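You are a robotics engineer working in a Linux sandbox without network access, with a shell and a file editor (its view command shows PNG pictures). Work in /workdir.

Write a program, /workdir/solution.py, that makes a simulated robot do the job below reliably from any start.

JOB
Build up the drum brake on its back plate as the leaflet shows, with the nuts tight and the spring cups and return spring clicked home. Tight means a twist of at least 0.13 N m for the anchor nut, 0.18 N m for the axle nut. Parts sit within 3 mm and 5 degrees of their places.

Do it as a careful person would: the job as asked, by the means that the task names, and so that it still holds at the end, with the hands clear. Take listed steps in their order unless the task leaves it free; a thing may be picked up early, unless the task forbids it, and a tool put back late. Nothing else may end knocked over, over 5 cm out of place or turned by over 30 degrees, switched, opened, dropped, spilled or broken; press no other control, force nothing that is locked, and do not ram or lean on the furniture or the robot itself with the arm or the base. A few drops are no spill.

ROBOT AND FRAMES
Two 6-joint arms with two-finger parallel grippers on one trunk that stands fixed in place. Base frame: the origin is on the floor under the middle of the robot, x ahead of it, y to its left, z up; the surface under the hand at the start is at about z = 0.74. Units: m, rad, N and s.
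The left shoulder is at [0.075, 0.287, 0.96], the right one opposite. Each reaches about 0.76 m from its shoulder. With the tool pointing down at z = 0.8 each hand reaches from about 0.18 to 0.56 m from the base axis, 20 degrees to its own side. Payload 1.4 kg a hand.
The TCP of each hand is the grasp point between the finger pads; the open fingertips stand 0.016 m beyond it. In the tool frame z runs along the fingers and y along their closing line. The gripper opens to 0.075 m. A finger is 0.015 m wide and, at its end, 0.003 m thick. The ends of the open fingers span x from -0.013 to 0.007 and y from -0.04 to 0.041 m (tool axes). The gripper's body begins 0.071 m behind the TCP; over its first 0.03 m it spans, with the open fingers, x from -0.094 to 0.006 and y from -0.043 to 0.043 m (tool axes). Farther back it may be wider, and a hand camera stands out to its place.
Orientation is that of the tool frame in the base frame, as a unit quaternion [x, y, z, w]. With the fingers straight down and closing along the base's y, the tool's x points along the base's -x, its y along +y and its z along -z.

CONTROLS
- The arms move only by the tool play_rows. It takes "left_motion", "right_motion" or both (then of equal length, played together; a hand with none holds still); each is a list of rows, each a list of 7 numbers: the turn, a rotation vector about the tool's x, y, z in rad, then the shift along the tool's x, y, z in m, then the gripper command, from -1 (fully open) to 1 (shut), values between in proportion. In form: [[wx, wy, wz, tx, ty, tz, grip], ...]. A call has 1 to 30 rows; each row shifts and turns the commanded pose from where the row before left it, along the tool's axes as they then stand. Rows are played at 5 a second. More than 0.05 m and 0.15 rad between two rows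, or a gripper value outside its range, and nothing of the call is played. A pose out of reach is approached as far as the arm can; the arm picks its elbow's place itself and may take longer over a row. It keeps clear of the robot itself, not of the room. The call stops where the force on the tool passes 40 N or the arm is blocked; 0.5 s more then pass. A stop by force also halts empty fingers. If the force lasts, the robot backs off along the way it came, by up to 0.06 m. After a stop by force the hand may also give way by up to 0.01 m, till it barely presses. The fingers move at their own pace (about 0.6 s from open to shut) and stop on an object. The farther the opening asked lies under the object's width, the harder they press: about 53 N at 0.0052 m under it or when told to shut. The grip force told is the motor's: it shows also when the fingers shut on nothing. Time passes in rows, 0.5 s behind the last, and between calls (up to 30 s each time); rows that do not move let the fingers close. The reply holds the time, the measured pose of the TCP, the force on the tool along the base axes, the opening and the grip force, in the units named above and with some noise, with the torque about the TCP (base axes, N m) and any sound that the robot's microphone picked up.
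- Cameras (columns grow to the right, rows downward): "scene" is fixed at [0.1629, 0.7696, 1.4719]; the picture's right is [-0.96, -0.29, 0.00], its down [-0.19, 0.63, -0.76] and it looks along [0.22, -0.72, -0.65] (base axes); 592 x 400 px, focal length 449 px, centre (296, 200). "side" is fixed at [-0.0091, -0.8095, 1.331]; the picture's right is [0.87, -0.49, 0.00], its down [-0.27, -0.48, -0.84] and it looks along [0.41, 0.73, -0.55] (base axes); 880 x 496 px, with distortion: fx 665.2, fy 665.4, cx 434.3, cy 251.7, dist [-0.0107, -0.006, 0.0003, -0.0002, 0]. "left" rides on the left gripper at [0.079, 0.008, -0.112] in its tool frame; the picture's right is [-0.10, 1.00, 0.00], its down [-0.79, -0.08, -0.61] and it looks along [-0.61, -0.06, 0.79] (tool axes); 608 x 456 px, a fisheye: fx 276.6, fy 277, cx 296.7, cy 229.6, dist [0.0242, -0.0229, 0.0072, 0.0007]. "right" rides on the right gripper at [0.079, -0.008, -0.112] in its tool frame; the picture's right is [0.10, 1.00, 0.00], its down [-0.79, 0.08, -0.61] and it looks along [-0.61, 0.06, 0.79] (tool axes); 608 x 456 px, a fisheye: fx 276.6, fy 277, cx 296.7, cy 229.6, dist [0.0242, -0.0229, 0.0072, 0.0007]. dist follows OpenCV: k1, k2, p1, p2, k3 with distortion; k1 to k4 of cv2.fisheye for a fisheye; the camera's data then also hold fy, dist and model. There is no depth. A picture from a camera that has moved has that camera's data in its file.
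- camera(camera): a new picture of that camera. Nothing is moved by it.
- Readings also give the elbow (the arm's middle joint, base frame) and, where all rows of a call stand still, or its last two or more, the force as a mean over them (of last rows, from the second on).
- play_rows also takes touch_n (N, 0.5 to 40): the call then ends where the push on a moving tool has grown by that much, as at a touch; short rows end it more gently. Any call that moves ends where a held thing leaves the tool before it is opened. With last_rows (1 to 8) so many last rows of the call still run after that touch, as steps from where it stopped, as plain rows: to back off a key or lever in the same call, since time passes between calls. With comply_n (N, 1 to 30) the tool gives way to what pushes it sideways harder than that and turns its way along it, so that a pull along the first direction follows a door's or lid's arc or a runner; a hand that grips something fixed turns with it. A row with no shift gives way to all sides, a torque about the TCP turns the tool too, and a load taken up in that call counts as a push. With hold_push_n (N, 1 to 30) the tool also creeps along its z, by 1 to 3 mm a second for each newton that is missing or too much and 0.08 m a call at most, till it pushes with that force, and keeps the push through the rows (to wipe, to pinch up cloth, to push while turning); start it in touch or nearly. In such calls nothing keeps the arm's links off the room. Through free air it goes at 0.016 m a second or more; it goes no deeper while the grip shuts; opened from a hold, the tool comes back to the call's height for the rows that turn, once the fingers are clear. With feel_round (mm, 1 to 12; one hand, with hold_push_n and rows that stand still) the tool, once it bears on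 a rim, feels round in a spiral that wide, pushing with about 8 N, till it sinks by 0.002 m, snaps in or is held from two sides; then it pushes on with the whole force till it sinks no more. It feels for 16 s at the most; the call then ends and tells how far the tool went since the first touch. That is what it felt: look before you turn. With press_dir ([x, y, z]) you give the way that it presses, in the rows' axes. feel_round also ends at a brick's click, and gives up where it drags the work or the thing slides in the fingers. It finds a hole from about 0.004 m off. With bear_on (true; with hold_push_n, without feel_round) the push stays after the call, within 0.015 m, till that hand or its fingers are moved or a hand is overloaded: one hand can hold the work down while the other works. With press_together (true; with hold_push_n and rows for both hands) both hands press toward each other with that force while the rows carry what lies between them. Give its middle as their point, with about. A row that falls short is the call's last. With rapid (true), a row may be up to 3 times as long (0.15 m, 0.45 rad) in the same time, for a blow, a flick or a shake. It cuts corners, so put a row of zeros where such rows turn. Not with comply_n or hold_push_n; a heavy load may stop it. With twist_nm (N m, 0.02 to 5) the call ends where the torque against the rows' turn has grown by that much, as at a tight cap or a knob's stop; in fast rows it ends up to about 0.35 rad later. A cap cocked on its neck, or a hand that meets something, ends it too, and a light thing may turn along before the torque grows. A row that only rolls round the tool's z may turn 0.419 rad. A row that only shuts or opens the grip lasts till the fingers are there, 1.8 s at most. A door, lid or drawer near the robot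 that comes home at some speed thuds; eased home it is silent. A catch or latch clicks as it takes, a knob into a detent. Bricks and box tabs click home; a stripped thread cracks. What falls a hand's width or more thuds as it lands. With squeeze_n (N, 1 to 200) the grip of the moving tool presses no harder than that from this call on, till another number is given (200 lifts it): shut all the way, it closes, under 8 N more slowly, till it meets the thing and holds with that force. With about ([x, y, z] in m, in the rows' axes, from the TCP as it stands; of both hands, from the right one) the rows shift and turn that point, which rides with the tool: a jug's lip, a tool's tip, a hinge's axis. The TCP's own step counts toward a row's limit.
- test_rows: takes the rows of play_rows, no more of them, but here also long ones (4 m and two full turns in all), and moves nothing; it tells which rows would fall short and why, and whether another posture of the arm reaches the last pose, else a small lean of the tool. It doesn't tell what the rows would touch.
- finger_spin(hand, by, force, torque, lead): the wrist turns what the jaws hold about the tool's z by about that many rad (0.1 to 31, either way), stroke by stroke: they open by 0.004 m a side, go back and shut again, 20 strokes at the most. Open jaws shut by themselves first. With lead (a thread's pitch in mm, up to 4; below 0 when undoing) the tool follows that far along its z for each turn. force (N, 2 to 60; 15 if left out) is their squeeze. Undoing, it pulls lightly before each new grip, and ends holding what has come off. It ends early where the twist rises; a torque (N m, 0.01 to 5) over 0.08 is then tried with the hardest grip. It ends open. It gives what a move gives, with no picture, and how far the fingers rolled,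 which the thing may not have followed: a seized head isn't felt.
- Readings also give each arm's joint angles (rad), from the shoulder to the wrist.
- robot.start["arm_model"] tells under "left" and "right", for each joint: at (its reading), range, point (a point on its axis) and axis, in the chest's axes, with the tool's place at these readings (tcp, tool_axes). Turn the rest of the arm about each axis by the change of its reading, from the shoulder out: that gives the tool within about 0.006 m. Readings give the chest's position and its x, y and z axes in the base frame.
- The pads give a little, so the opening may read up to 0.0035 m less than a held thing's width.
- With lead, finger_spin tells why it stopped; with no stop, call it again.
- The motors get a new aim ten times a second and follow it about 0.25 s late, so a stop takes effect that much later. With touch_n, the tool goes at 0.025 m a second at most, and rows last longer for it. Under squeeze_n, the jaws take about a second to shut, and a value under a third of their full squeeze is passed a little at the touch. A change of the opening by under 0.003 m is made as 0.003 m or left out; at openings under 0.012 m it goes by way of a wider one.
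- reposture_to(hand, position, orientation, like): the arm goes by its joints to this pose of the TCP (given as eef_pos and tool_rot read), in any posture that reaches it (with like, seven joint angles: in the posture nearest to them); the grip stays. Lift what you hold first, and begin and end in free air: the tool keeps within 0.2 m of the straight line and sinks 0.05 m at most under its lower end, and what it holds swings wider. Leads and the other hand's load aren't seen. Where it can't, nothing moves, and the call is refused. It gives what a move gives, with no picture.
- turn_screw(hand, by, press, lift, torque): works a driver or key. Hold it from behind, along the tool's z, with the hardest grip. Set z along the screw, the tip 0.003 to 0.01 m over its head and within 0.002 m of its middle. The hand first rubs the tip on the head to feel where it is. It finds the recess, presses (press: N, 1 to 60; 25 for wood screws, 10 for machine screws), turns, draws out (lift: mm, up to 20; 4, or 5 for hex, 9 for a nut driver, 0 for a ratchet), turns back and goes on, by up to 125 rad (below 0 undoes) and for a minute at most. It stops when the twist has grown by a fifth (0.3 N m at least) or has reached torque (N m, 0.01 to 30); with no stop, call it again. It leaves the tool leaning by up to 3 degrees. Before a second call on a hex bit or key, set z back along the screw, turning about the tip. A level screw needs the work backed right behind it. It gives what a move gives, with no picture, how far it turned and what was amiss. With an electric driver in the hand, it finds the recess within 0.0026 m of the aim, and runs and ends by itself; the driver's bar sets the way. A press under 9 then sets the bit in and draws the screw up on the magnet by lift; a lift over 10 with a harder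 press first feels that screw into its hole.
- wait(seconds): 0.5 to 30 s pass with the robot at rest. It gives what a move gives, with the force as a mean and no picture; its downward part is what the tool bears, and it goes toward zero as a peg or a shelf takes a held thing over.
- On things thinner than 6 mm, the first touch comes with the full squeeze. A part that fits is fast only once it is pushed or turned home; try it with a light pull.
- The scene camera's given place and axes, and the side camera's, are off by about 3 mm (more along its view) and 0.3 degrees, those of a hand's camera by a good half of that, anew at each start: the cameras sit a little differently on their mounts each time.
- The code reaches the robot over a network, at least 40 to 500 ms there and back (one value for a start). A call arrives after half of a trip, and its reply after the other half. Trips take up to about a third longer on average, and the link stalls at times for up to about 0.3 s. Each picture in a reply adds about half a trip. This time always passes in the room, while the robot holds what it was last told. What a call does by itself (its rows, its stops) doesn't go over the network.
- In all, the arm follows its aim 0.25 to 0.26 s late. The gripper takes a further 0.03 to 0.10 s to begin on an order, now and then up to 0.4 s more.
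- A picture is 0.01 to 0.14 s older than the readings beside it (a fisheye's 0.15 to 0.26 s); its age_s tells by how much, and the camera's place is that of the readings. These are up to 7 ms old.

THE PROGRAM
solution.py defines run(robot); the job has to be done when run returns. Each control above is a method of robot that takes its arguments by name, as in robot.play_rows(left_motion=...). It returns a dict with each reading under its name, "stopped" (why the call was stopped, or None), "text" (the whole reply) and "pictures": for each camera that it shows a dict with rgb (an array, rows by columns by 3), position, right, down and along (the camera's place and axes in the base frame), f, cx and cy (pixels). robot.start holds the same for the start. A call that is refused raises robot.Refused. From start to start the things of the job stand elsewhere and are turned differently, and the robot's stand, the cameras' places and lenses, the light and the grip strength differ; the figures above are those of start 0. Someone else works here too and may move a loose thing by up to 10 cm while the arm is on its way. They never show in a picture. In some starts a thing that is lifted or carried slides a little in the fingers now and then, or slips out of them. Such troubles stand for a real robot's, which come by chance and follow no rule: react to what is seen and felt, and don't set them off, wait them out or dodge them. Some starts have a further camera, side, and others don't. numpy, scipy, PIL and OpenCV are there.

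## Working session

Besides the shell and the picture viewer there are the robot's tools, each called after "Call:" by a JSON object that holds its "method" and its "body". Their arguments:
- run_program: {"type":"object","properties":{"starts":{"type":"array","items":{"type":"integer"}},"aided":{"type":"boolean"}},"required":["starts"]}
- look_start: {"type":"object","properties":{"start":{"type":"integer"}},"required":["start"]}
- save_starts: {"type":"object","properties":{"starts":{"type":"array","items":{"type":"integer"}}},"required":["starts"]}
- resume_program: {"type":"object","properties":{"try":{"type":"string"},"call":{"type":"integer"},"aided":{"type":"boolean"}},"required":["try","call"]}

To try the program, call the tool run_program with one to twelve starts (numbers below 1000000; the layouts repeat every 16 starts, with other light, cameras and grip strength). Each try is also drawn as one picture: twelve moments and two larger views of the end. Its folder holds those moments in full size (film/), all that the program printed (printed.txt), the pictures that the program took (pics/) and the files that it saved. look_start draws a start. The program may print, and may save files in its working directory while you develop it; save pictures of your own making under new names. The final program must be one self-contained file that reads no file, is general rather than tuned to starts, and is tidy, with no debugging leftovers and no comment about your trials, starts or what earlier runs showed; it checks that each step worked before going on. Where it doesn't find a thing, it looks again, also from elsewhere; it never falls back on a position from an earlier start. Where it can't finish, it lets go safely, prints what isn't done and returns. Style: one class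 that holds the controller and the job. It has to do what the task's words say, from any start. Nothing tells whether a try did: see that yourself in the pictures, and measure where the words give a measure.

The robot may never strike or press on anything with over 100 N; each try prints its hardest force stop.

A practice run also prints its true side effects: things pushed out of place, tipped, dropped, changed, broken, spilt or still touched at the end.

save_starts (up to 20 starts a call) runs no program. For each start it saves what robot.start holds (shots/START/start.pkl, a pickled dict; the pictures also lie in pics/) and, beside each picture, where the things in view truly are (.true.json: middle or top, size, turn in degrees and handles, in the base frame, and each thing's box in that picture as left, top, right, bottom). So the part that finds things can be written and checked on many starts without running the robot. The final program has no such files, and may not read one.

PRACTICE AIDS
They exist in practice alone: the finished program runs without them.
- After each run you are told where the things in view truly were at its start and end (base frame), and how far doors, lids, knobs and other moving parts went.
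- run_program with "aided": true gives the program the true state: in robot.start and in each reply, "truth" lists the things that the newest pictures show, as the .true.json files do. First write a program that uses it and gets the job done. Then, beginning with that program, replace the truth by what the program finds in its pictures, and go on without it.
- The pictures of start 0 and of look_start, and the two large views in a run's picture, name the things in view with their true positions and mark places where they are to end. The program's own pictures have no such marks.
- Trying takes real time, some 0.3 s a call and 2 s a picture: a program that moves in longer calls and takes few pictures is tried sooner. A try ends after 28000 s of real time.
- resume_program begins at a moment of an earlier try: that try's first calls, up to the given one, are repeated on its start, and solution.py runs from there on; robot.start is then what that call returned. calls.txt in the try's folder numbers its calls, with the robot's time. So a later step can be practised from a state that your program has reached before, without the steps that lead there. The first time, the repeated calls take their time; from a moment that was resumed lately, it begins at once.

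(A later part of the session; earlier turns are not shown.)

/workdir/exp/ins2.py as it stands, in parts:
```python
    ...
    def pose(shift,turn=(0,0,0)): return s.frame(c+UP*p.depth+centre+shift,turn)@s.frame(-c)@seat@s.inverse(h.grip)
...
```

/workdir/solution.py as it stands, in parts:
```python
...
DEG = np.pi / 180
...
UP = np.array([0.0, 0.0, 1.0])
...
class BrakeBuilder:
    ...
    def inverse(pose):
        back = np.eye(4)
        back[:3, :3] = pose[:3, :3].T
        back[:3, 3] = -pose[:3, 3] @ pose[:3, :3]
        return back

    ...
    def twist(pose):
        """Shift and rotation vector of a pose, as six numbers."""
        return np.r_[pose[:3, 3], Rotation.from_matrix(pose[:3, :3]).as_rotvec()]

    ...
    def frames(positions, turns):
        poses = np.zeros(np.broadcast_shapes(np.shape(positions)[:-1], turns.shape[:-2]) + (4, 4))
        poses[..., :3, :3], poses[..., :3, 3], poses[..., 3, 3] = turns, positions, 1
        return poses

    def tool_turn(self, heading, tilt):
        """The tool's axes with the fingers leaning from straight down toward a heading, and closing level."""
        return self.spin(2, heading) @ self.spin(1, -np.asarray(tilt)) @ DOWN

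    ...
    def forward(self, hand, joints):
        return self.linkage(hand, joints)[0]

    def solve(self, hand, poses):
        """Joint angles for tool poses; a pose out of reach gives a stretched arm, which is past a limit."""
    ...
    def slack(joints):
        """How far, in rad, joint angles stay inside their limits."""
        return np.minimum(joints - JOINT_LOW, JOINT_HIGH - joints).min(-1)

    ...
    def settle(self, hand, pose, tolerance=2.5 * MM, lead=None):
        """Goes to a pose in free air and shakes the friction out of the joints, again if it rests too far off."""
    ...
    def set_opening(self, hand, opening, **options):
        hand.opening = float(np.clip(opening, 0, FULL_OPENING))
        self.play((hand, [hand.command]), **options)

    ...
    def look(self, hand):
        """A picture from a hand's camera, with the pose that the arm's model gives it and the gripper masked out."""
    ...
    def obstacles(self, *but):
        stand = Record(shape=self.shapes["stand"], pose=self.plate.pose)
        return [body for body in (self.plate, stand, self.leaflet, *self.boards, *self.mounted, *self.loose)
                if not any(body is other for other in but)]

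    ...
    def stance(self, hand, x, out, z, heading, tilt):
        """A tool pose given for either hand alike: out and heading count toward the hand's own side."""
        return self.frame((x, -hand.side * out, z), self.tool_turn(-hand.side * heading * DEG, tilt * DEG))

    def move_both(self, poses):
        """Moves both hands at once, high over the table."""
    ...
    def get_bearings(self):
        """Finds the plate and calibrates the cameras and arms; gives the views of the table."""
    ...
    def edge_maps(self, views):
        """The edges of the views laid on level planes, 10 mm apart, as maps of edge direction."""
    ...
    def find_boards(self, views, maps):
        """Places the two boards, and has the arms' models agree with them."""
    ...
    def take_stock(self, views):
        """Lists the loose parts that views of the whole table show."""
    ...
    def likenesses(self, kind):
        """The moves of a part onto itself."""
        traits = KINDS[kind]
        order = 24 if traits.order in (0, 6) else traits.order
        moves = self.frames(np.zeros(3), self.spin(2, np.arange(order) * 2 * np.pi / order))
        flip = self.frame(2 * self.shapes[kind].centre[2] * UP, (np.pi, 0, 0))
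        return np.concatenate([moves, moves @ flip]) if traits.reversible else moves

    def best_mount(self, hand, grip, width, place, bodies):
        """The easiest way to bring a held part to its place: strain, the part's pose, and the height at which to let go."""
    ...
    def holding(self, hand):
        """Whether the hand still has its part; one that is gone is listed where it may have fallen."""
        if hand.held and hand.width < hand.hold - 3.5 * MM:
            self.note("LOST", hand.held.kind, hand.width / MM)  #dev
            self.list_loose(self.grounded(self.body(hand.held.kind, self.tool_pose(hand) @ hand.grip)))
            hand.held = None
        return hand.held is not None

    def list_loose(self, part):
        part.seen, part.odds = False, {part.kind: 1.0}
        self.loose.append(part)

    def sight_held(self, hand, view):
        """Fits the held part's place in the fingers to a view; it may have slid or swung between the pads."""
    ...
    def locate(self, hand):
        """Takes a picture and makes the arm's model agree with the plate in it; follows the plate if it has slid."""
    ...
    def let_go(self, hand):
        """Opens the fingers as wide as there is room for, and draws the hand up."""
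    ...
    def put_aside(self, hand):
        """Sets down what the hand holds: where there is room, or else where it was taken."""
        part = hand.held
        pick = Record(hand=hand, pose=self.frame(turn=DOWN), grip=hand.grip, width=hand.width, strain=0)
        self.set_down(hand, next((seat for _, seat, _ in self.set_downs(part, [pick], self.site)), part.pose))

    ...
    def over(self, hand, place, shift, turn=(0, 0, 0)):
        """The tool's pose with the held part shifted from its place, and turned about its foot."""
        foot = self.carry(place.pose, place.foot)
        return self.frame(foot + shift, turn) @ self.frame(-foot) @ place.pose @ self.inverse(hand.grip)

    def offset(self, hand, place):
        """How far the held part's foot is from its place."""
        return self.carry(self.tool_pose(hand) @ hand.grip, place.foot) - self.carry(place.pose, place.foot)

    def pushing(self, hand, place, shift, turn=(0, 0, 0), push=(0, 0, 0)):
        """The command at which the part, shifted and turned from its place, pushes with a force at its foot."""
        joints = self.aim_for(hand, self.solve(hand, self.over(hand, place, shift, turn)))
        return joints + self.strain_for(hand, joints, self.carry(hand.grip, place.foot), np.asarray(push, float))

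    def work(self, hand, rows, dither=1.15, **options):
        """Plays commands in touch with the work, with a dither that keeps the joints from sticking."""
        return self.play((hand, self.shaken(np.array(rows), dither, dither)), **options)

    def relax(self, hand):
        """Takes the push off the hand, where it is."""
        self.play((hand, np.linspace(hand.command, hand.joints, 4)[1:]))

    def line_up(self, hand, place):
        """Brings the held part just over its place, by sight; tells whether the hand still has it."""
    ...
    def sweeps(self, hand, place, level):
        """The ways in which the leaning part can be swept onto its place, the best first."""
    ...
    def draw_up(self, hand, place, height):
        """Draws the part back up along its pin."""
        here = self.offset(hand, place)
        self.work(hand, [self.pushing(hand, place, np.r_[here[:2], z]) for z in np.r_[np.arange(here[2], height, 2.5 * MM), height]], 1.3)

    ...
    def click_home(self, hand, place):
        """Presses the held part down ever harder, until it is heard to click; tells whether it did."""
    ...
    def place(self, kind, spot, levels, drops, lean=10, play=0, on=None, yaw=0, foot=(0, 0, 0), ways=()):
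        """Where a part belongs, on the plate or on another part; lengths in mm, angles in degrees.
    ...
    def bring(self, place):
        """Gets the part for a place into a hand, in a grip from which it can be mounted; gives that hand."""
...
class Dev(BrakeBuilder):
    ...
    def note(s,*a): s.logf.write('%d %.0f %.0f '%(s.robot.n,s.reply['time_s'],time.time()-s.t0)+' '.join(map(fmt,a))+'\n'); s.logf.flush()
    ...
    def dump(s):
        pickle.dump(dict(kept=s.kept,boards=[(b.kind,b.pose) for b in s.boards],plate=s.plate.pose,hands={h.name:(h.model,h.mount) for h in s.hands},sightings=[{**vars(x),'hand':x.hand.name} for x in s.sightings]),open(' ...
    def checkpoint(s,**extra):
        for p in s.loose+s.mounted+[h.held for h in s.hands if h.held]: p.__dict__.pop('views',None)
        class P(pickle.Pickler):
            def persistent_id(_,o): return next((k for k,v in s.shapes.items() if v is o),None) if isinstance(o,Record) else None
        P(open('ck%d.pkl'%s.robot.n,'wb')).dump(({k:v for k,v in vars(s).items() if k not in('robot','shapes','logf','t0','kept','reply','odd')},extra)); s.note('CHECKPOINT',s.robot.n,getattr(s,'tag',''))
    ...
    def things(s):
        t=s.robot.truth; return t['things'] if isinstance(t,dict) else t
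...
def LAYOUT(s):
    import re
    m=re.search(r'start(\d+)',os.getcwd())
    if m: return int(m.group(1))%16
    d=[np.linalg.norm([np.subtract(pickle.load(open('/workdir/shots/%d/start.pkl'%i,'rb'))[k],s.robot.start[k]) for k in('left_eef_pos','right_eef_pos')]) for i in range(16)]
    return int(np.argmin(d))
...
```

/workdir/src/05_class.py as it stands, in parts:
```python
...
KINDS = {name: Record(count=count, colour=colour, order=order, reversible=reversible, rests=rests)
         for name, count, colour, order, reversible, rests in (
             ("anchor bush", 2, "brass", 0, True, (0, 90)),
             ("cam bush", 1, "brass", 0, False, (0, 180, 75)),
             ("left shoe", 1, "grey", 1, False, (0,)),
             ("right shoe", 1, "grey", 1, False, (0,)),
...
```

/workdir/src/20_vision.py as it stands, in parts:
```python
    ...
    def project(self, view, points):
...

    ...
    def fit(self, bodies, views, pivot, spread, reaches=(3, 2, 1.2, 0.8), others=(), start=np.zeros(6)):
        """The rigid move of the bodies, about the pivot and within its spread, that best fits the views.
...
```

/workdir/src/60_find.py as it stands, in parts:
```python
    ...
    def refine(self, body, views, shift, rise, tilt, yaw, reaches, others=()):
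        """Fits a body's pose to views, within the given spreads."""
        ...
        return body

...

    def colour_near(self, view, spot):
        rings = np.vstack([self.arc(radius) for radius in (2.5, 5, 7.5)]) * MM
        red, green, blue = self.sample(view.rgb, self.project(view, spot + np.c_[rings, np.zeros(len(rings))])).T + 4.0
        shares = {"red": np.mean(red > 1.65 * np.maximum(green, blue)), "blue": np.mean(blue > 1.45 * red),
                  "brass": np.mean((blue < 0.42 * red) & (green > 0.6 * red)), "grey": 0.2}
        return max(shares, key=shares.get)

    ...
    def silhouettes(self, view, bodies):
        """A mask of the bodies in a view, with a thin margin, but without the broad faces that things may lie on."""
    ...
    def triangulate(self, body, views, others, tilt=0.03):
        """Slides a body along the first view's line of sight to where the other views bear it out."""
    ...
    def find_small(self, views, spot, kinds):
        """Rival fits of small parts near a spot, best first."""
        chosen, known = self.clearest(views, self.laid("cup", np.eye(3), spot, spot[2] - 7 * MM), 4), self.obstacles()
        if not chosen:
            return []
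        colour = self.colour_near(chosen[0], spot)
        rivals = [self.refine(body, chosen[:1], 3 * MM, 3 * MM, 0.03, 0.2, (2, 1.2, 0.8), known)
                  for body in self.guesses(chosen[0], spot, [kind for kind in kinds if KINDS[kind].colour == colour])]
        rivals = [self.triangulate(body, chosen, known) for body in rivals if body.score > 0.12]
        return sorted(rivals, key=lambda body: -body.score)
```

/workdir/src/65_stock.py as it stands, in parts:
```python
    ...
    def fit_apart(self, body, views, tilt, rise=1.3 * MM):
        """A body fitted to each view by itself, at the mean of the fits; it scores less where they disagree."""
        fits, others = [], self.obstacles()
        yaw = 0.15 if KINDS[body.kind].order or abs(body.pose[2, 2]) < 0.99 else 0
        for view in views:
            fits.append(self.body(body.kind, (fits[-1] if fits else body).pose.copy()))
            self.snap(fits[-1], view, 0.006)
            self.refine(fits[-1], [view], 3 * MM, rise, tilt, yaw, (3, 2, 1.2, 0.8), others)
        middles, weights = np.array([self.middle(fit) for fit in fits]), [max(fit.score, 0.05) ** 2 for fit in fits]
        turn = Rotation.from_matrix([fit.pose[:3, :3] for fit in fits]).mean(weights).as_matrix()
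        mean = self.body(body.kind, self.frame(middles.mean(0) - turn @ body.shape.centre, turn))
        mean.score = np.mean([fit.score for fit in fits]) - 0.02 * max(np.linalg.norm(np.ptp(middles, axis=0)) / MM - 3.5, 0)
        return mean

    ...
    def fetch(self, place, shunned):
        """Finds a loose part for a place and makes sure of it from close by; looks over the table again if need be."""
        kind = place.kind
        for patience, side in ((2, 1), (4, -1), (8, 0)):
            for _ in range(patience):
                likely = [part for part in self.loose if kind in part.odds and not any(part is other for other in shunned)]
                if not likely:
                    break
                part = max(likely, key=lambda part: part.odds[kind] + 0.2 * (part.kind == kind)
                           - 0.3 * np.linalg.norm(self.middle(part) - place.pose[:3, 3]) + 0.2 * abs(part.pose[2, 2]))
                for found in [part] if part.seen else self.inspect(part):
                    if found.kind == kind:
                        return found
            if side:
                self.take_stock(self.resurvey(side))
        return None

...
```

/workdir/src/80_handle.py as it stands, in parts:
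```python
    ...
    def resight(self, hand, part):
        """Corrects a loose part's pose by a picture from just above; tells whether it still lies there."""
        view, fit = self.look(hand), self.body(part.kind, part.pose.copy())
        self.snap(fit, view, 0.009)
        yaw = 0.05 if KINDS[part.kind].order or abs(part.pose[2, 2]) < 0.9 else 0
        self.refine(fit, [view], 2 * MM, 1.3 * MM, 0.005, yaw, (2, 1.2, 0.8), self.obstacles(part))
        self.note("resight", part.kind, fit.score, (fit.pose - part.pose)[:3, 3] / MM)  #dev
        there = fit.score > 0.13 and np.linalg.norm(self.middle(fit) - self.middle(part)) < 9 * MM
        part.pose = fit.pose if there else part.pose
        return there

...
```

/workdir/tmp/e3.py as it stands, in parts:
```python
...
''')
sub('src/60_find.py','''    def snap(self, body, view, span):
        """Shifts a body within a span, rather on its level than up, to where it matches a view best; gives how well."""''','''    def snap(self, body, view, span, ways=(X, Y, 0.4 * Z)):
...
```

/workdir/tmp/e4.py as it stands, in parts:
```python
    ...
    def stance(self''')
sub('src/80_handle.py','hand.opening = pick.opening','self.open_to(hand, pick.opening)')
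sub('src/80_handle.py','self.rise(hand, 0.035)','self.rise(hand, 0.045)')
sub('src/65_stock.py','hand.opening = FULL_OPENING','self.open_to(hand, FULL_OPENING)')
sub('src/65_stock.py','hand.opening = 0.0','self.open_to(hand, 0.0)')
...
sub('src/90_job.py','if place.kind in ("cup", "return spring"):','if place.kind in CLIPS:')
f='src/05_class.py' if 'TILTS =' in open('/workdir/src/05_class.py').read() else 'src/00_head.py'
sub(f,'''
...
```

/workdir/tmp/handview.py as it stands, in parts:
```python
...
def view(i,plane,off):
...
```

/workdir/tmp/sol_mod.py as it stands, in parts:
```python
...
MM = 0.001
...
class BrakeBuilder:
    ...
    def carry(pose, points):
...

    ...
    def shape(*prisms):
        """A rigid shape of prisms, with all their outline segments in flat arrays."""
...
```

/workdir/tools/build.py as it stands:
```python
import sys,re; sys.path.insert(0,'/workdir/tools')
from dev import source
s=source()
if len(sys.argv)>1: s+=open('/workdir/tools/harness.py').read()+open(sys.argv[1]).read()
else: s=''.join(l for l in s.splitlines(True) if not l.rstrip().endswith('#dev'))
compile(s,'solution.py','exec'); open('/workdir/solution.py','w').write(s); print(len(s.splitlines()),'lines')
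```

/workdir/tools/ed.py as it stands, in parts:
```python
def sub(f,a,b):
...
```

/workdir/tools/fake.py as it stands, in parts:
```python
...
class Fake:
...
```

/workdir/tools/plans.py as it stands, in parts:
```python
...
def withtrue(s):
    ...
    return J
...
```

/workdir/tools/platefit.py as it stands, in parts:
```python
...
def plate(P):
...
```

```bash
cd /workdir; python - <<'E'
import sys; sys.path.insert(0,'tools')
from ed import *
# colour match
sub('src/20_vision.py','''    def colour_near(self, view, spot):''','''    def colour_near(self, view, spot):''') if 'def colour_near' in open('src/20_vision.py').read() else None
f=[f for f in ('src/20_vision.py','src/60_find.py') if 'def colour_near' in open(f).read()][0]
sub(f,'''    def colour_near(self, view, spot):''','''    def colour_match(self, body, view):
        """What a brass or blue part's score gains by filling just the patch of its colour in a view."""
        sign = {"brass": -1, "blue": 0.7}.get(KINDS[body.kind].colour)
        pixels = self.project(view, self.carry(body.pose, body.shape.balls[:, :3]))
        low, high = np.maximum(pixels.min(0) - 20, 0).astype(int), np.maximum(pixels.max(0) + 20, 0).astype(int)
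        window = np.s_[low[1]:high[1], low[0]:high[0]]
        model = cv2.erode(self.silhouettes(view, [body]), np.ones((5, 5)))[window] & view.free[window]
        if sign is None or model.sum() < 40:
            return 0.0
        red, _, blue = np.moveaxis(np.log(view.rgb[window] + 15.0), -1, 0)
        tint = sign * (blue - red)
        coloured = (tint > np.median(tint[view.free[window] > model]) + 0.22) & (view.free[window] > 0)
        _, labels = cv2.connectedComponents(coloured.astype(np.uint8))
        patch = np.argwhere(np.isin(labels, labels[(model > 0) & coloured]))[:, ::-1]
        hulls = [cv2.fillPoly(np.zeros_like(model), [cv2.convexHull(points.astype(np.int32))], 1) if len(points) else 0 * model
                 for points in (patch, np.argwhere(model)[:, ::-1])]
        return 0.6 * max((hulls[0] & hulls[1]).sum() / (hulls[0] | hulls[1]).sum() - 0.6, 0)

    def colour_near(self, view, spot):''')
sub('src/65_stock.py','''            self.refine(fits[-1], [view], 3 * MM, rise, tilt, yaw, (3, 2, 1.2, 0.8), others)
''','''            self.refine(fits[-1], [view], 3 * MM, rise, tilt, yaw, (3, 2, 1.2, 0.8), others)
            fits[-1].score += self.colour_match(fits[-1], view)
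''')
sub('src/80_handle.py','there = fit.score > 0.13 and','there = fit.score + self.colour_match(fit, view) > 0.13 and')
sub('src/60_find.py','''        rivals = [self.triangulate(body, chosen, known) for body in rivals if body.score > 0.12]
''','''        rivals = [self.triangulate(body, chosen, known) for body in rivals if body.score + self.colour_match(body, chosen[0]) > 0.12]
        for body in rivals:
            body.score += self.colour_match(body, chosen[0])
''')
sub('src/05_class.py','("cam bush", 1, "brass", 0, False, (0, 180, 75))','("cam bush", 1, "brass", 0, False, (0, 180, 74, 86))')
sub('src/65_stock.py','((2, 1), (4, -1), (8, 0))','((5, 1), (5, -1), (8, 0))')
E
export OMP_NUM_THREADS=1 OPENBLAS_NUM_THREADS=1; python tmp/t70.py 018_start62 151 213 96 101;  python tmp/t70.py 018_start61 170 219
```

```text
[ 0.619 -0.237  0.757] [ 0.63  -0.236  0.749] ['brass', 'brass']
axle nut 37 0.42 [ 0.621 -0.238  0.754]
axle nut 37 0.36 [ 0.622 -0.238  0.754]
anchor bush 36 0.2 [ 0.621 -0.241  0.754]
anchor bush 90 0.15 [ 0.62  -0.237  0.751]
anchor bush 0 0.12 [ 0.623 -0.24   0.752]
cam bush 74 0.1 [ 0.625 -0.235  0.755]
[]
[0.612 0.368 0.752] [0.61  0.366 0.749] ['brass', 'brass']
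[0.416 0.095 0.754] [0.422 0.1   0.748] ['brass', 'brass']
cam bush 86 0.37 [0.421 0.094 0.754]
cam bush 86 0.36 [0.421 0.094 0.755]
cam bush 74 0.32 [0.421 0.095 0.755]
axle nut 90 0.12 [0.419 0.094 0.753]
cam bush 0 0.11 [0.417 0.097 0.752]
axle nut 90 0.07 [0.417 0.09  0.753]
[('flanged cam bush', [0.42, 0.095, 0.754], 84)]
[ 0.647 -0.173  0.753] [ 0.642 -0.172  0.748] ['brass', 'brass']
axle nut 90 0.39 [ 0.646 -0.172  0.753]
axle nut 90 0.38 [ 0.646 -0.172  0.753]
cam bush 74 0.15 [ 0.645 -0.171  0.754]
cam bush 86 0.14 [ 0.645 -0.173  0.754]
cam bush 180 0.13 [ 0.648 -0.172  0.752]
cam bush 180 0.12 [ 0.649 -0.171  0.752]
[]/workdir/tmp/t70.py:13: RuntimeWarning: invalid value encountered in arccos
  for r in rv[:6]: print(r.kind,round(np.arccos(r.pose[2,2])/DEG),round(r.score,2),J.middle(r).round(4))
Traceback (most recent call last):
  File "/workdir/tmp/t70.py", line 13, in <module>
    for r in rv[:6]: print(r.kind,round(np.arccos(r.pose[2,2])/DEG),round(r.score,2),J.middle(r).round(4))
                                  ~~~~~^^^^^^^^^^^^^^^^^^^^^^^^^^^^
ValueError: cannot convert float NaN to integer
```

View /workdir/tmp/m.png

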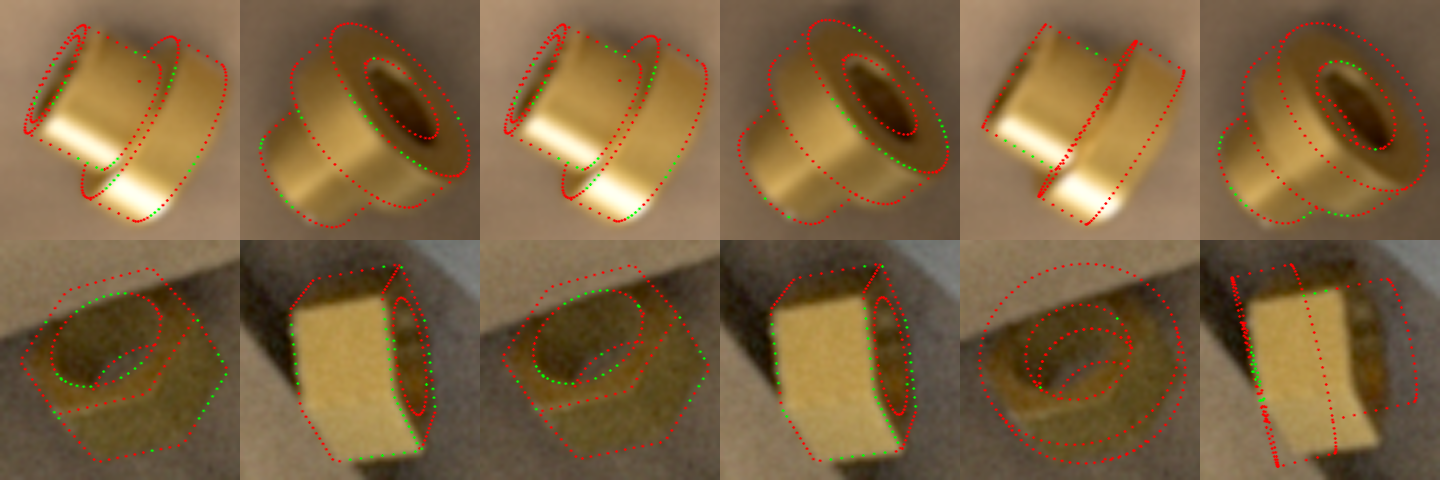

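```bash
cd /workdir; export OMP_NUM_THREADS=1 OPENBLAS_NUM_THREADS=1; sed -i 's/np.arccos(r.pose\[2,2\])/np.arccos(np.clip(r.pose[2,2],-1,1))/' tmp/t70.py; python tmp/t70.py 018_start62 151 213 101 | cut -c1-80
cat > exp/peck.py <<'E'
def guard(s,rng,count):
    out=[]
    while len(out)<count:
        h=s.hands[len(out)%2]; x,y=rng.uniform(.15,.36),rng.uniform(-.12,.42); p=np.array([x,-h.side*y,0.]); b=np.arctan2(*(p-h.shoulder)[1::-1])
        R=s.tool_turn(b+rng.uniform(-120,120)*DEG,rng.uniform(-40,60)*DEG); zs=np.arange(.97,.745,-.02); P=s.frames(p+zs[:,None]*UP,R); Q=s.solve(h,P); ok=s.slack(Q)>.03
        if not ok[-1] or ok.sum()<4: continue
        first=len(ok)-np.argmin(ok[::-1]) if not ok.all() else 0; Q=Q[first:]
        Q=np.vstack([np.linspace(h.command,Q[0],8)[:-1],Q]); F=s.forward(h,Q)
        rows=[np.r_[t[3:],t[:3],-1].tolist() for t in (s.twist(s.inverse(a)@c) for a,c in zip(F,F[1:]))]
        try: r=s.robot.r.test_rows(**{h.name+'_motion':rows}); out.append((h.name,Q,r['text']))
        except s.robot.Refused as e: out.append((h.name,Q,'REFUSED '+str(e)))
    pickle.dump(out,open('guard.pkl','wb'))
def truez(s,kind,place):
    T=[t for t in (s.things() or []) if kind in t['name'] and np.linalg.norm(np.array(t['centre'])-place.pose[:3,3])<.05]
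    return np.array([*((np.array(T[0]['centre'])-s.carry(place.pose,s.shapes[place.kind].centre))/MM),T[0].get('tilt') or 0]) if T else np.zeros(0)
def trial(s,hand,place,style,err,way):
    mouth=UP*place.levels[0]+err; lean={'lean':15,'sweep':20}.get(style,0)*DEG; turn=np.cross(way,UP)*lean; start=mouth-way*{'lean':1.5,'sweep':3}.get(style,0)*MM
    s.settle(hand,s.over(hand,place,start+UP*4*MM,turn),1.6*MM); a=s.offset(hand,place)-start
    P=lambda shift,t=(0,0,0),push=(0,0,0): s.pushing(hand,place,shift,t,push)
    s.work(hand,[P(start+UP*z*MM,turn) for z in (3,2,1,0,-1,-2,-3,-4)]+[P(start-UP*4*MM,turn,-UP*f) for f in (1,2,3,3,3,3,3,3)],1.3)
    b=s.offset(hand,place)-UP*place.levels[0]; tb=truez(s,place.kind,place); here=np.r_[b[:2],place.levels[0]-4*MM]; k=np.arange(24); size=np.minimum(np.minimum(k+1,k[::-1])/4,1); ring=np.c_[np.cos(k*.7),np.sin(k*.7),0*k]*size[:,None]
    sh=np.minimum(np.linspace(0,1.3,14),1)
    if style=='wobble': s.work(hand,[P(here,r*7*DEG,-UP*3) for r in ring],1.0)
    if style=='stir': s.work(hand,[P(here,push=r*1.6-UP*3) for r in ring],1.1)
    if style=='hard': s.work(hand,[P(here,push=-UP*(3+7*z)) for z in size],1.1)
    if style=='lean': s.work(hand,[P(mouth-UP*4*MM,turn*(1-x),way*(1-x**3)-UP*4) for x in sh],1.1)
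    if style=='sweep': s.work(hand,[P(start+(mouth-start)*x-UP*3*MM,turn,way*2*x-UP*4) for x in sh]+[P(mouth-UP*(3+x)*MM,turn*(1-x),way*(2-2*x**3)-UP*4) for x in sh],1.1)
    c=s.offset(hand,place)-UP*place.levels[0]; tc=truez(s,place.kind,place)
    s.note('TRIAL',place.kind.split()[-1],style,'err',err[:2]/MM,'way',way[:2],'hover',a[:2]/MM,'touch',b/MM,tb,'end',c/MM,tc,[l for l in s.reply['text'].split('\n') if 'heard' in l])
    s.relax(hand); s.draw_up(hand,place,place.levels[0]+7*MM)
def experiment(s):
    L=LAYOUT(s); rng=np.random.default_rng(L); s.tag='survey'; V=s.get_bearings(); s.find_boards(V,s.edge_maps(V)); s.take_stock(V); V=None; s.checkpoint()
    guard(s,rng,110); s.note('guard done')
    places=list(s.places()); place=places[9 if L in NUT else 13+L%2]; s.site=place; styles=['wobble','stir','hard','lean','sweep']; n=0
    while n<30 and time.time()-s.t0<1500:
        hand=s.bring(place)
        if hand is None: return
        s.tag='mount'; s.sight_held(hand,s.look(hand)); _,seat,_=s.best_mount(hand,hand.grip,hand.width,place,s.obstacles())
        if seat is None: s.put_aside(hand); continue
        if seat[2,2]<0:
            flip=s.likenesses(place.kind)[24]; seat,hand.grip,hand.grasp=seat@flip,hand.grip@flip,hand.grasp@flip
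        place.pose=seat
        if not s.line_up(hand,place): continue
        way=s.sweeps(hand,place,place.levels[0])[0]
        while n<30 and time.time()-s.t0<1500 and s.holding(hand):
            ang=rng.uniform(0,6.28); trial(s,hand,place,styles[n%5],np.array([np.cos(ang),np.sin(ang),0])*(0,1.5,2.5)[n//5%3]*MM,way); n+=1
            if s.holding(hand): s.sight_held(hand,s.locate(hand))
    if place.kind=='cup' and hand.held:
        for _ in range(4):
            trial_up=s.draw_up; s.draw_up=lambda *a:None; trial(s,hand,place,'wobble',np.zeros(3),way); s.draw_up=trial_up
            if s.offset(hand,place)[2]<4.5*MM and s.click_home(hand,place):
                here=s.offset(hand,place); s.work(hand,[s.pushing(hand,place,here,push=-UP*f) for f in (9,6,4,3,2,2,2,2)],0.8); s.let_go(hand); s.note('RELEASED',truez(s,'cup',place)); s.locate(hand); s.note('RELEASED',truez(s,'cup',place)); break
            s.relax(hand); s.draw_up(hand,place,place.levels[0]+7*MM); s.sight_held(hand,s.locate(hand))
NUT=(1,5,13,15)
E
python tools/build.py exp/peck.py; python - <<'E'
import sys; sys.path.insert(0,'/workdir/tools')
from fake import *
import plans,time
g={}; exec(open('/workdir/solution.py').read(),g); J=plans.withtrue('35'); os.chdir('/workdir/tmp/fake'); D=g['Dev']
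D.sight_plate=lambda *a,**k:None; D.resight=lambda *a:True
def shut(s,h,w,squeeze=0): s.set_opening(h,w); return True
D.shut=shut; D.inspect=lambda s,p:[p]; D.sight_held=lambda *a:None; D.get_bearings=lambda s:s.move_both([s.stance(h,*g['PARKED']) for h in s.hands]); D.find_boards=D.edge_maps=D.take_stock=lambda *a:None; g['LAYOUT']=lambda s:3
Fake.test_rows=lambda s,**k:dict(text='x'); D.click_home=lambda *a:True
s=D(Fake(3)); s.plate.pose=s.leaflet.pose=J.plate.pose; s.boards=[s.body(b.kind,b.pose) for b in J.boards]
for b in J.loose: s.list_loose(s.body(b.kind,b.pose))
g['experiment'](s); print(s.reply['time_s'])
E
grep -E "TRIAL|RELE" tmp/fake/log.txt | tail -4 | cut -c1-220
```

```text
[0.612 0.368 0.752] [0.61  0.366 0.749] ['brass', 'brass']
cam bush 0 0.52 [0.614 0.368 0.75 ]
cam bush 0 0.51 [0.614 0.367 0.751]
axle nut 0 0.32 [0.618 0.368 0.749]
axle nut 0 0.31 [0.618 0.368 0.749]
anchor bush 0 0.25 [0.615 0.368 0.751]
anchor bush 0 0.25 [0.615 0.368 0.751]
[('flanged cam bush', [0.611, 0.368, 0.75], 0)]
[0.49  0.346 0.752] [0.492 0.346 0.749] ['brass', 'brass']
anchor bush 90 0.26 [0.492 0.344 0.751]
anchor bush 62 0.18 [0.488 0.344 0.755]
anchor bush 0 0.12 [0.488 0.345 0.752]
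cam bush 74 0.12 [0.494 0.345 0.755]
anchor bush 20 0.1 [0.491 0.345 0.754]
anchor bush 60 0.1 [0.486 0.344 0.754]
[('anchor bush', [0.489, 0.346, 0.749], 90)]
[0.496 0.346 0.762] [0.492 0.346 0.749] ['brass', 'brass']
anchor bush 90 0.25 [0.491 0.346 0.751]
anchor bush 59 0.22 [0.488 0.345 0.755]
cam bush 74 0.19 [0.495 0.346 0.755]
cam bush 74 0.19 [0.495 0.345 0.755]
anchor bush 62 0.18 [0.489 0.345 0.755]
anchor bush 90 0.15 [0.507 0.346 0.751]
[('anchor bush', [0.489, 0.346, 0.749], 90)]
2339 lines
609.3999999999996
189 583 2 TRIAL cup sweep err [-2.49 -0.27] way [0.9665 0.2567] hover [0.0001 -0] touch [-14.32 -4.09 -13.02] [] end [-3.76 -0.93 -14.64] [] []
195 601 2 TRIAL cup wobble err [0 0] way [0.9665 0.2567] hover [-0.0001 -0] touch [-0.94 -0.49 -12.06] [] end [-1.87 -0.97 -12.02] [] []
199 609 2 RELEASED []
200 609 2 RELEASED []
```

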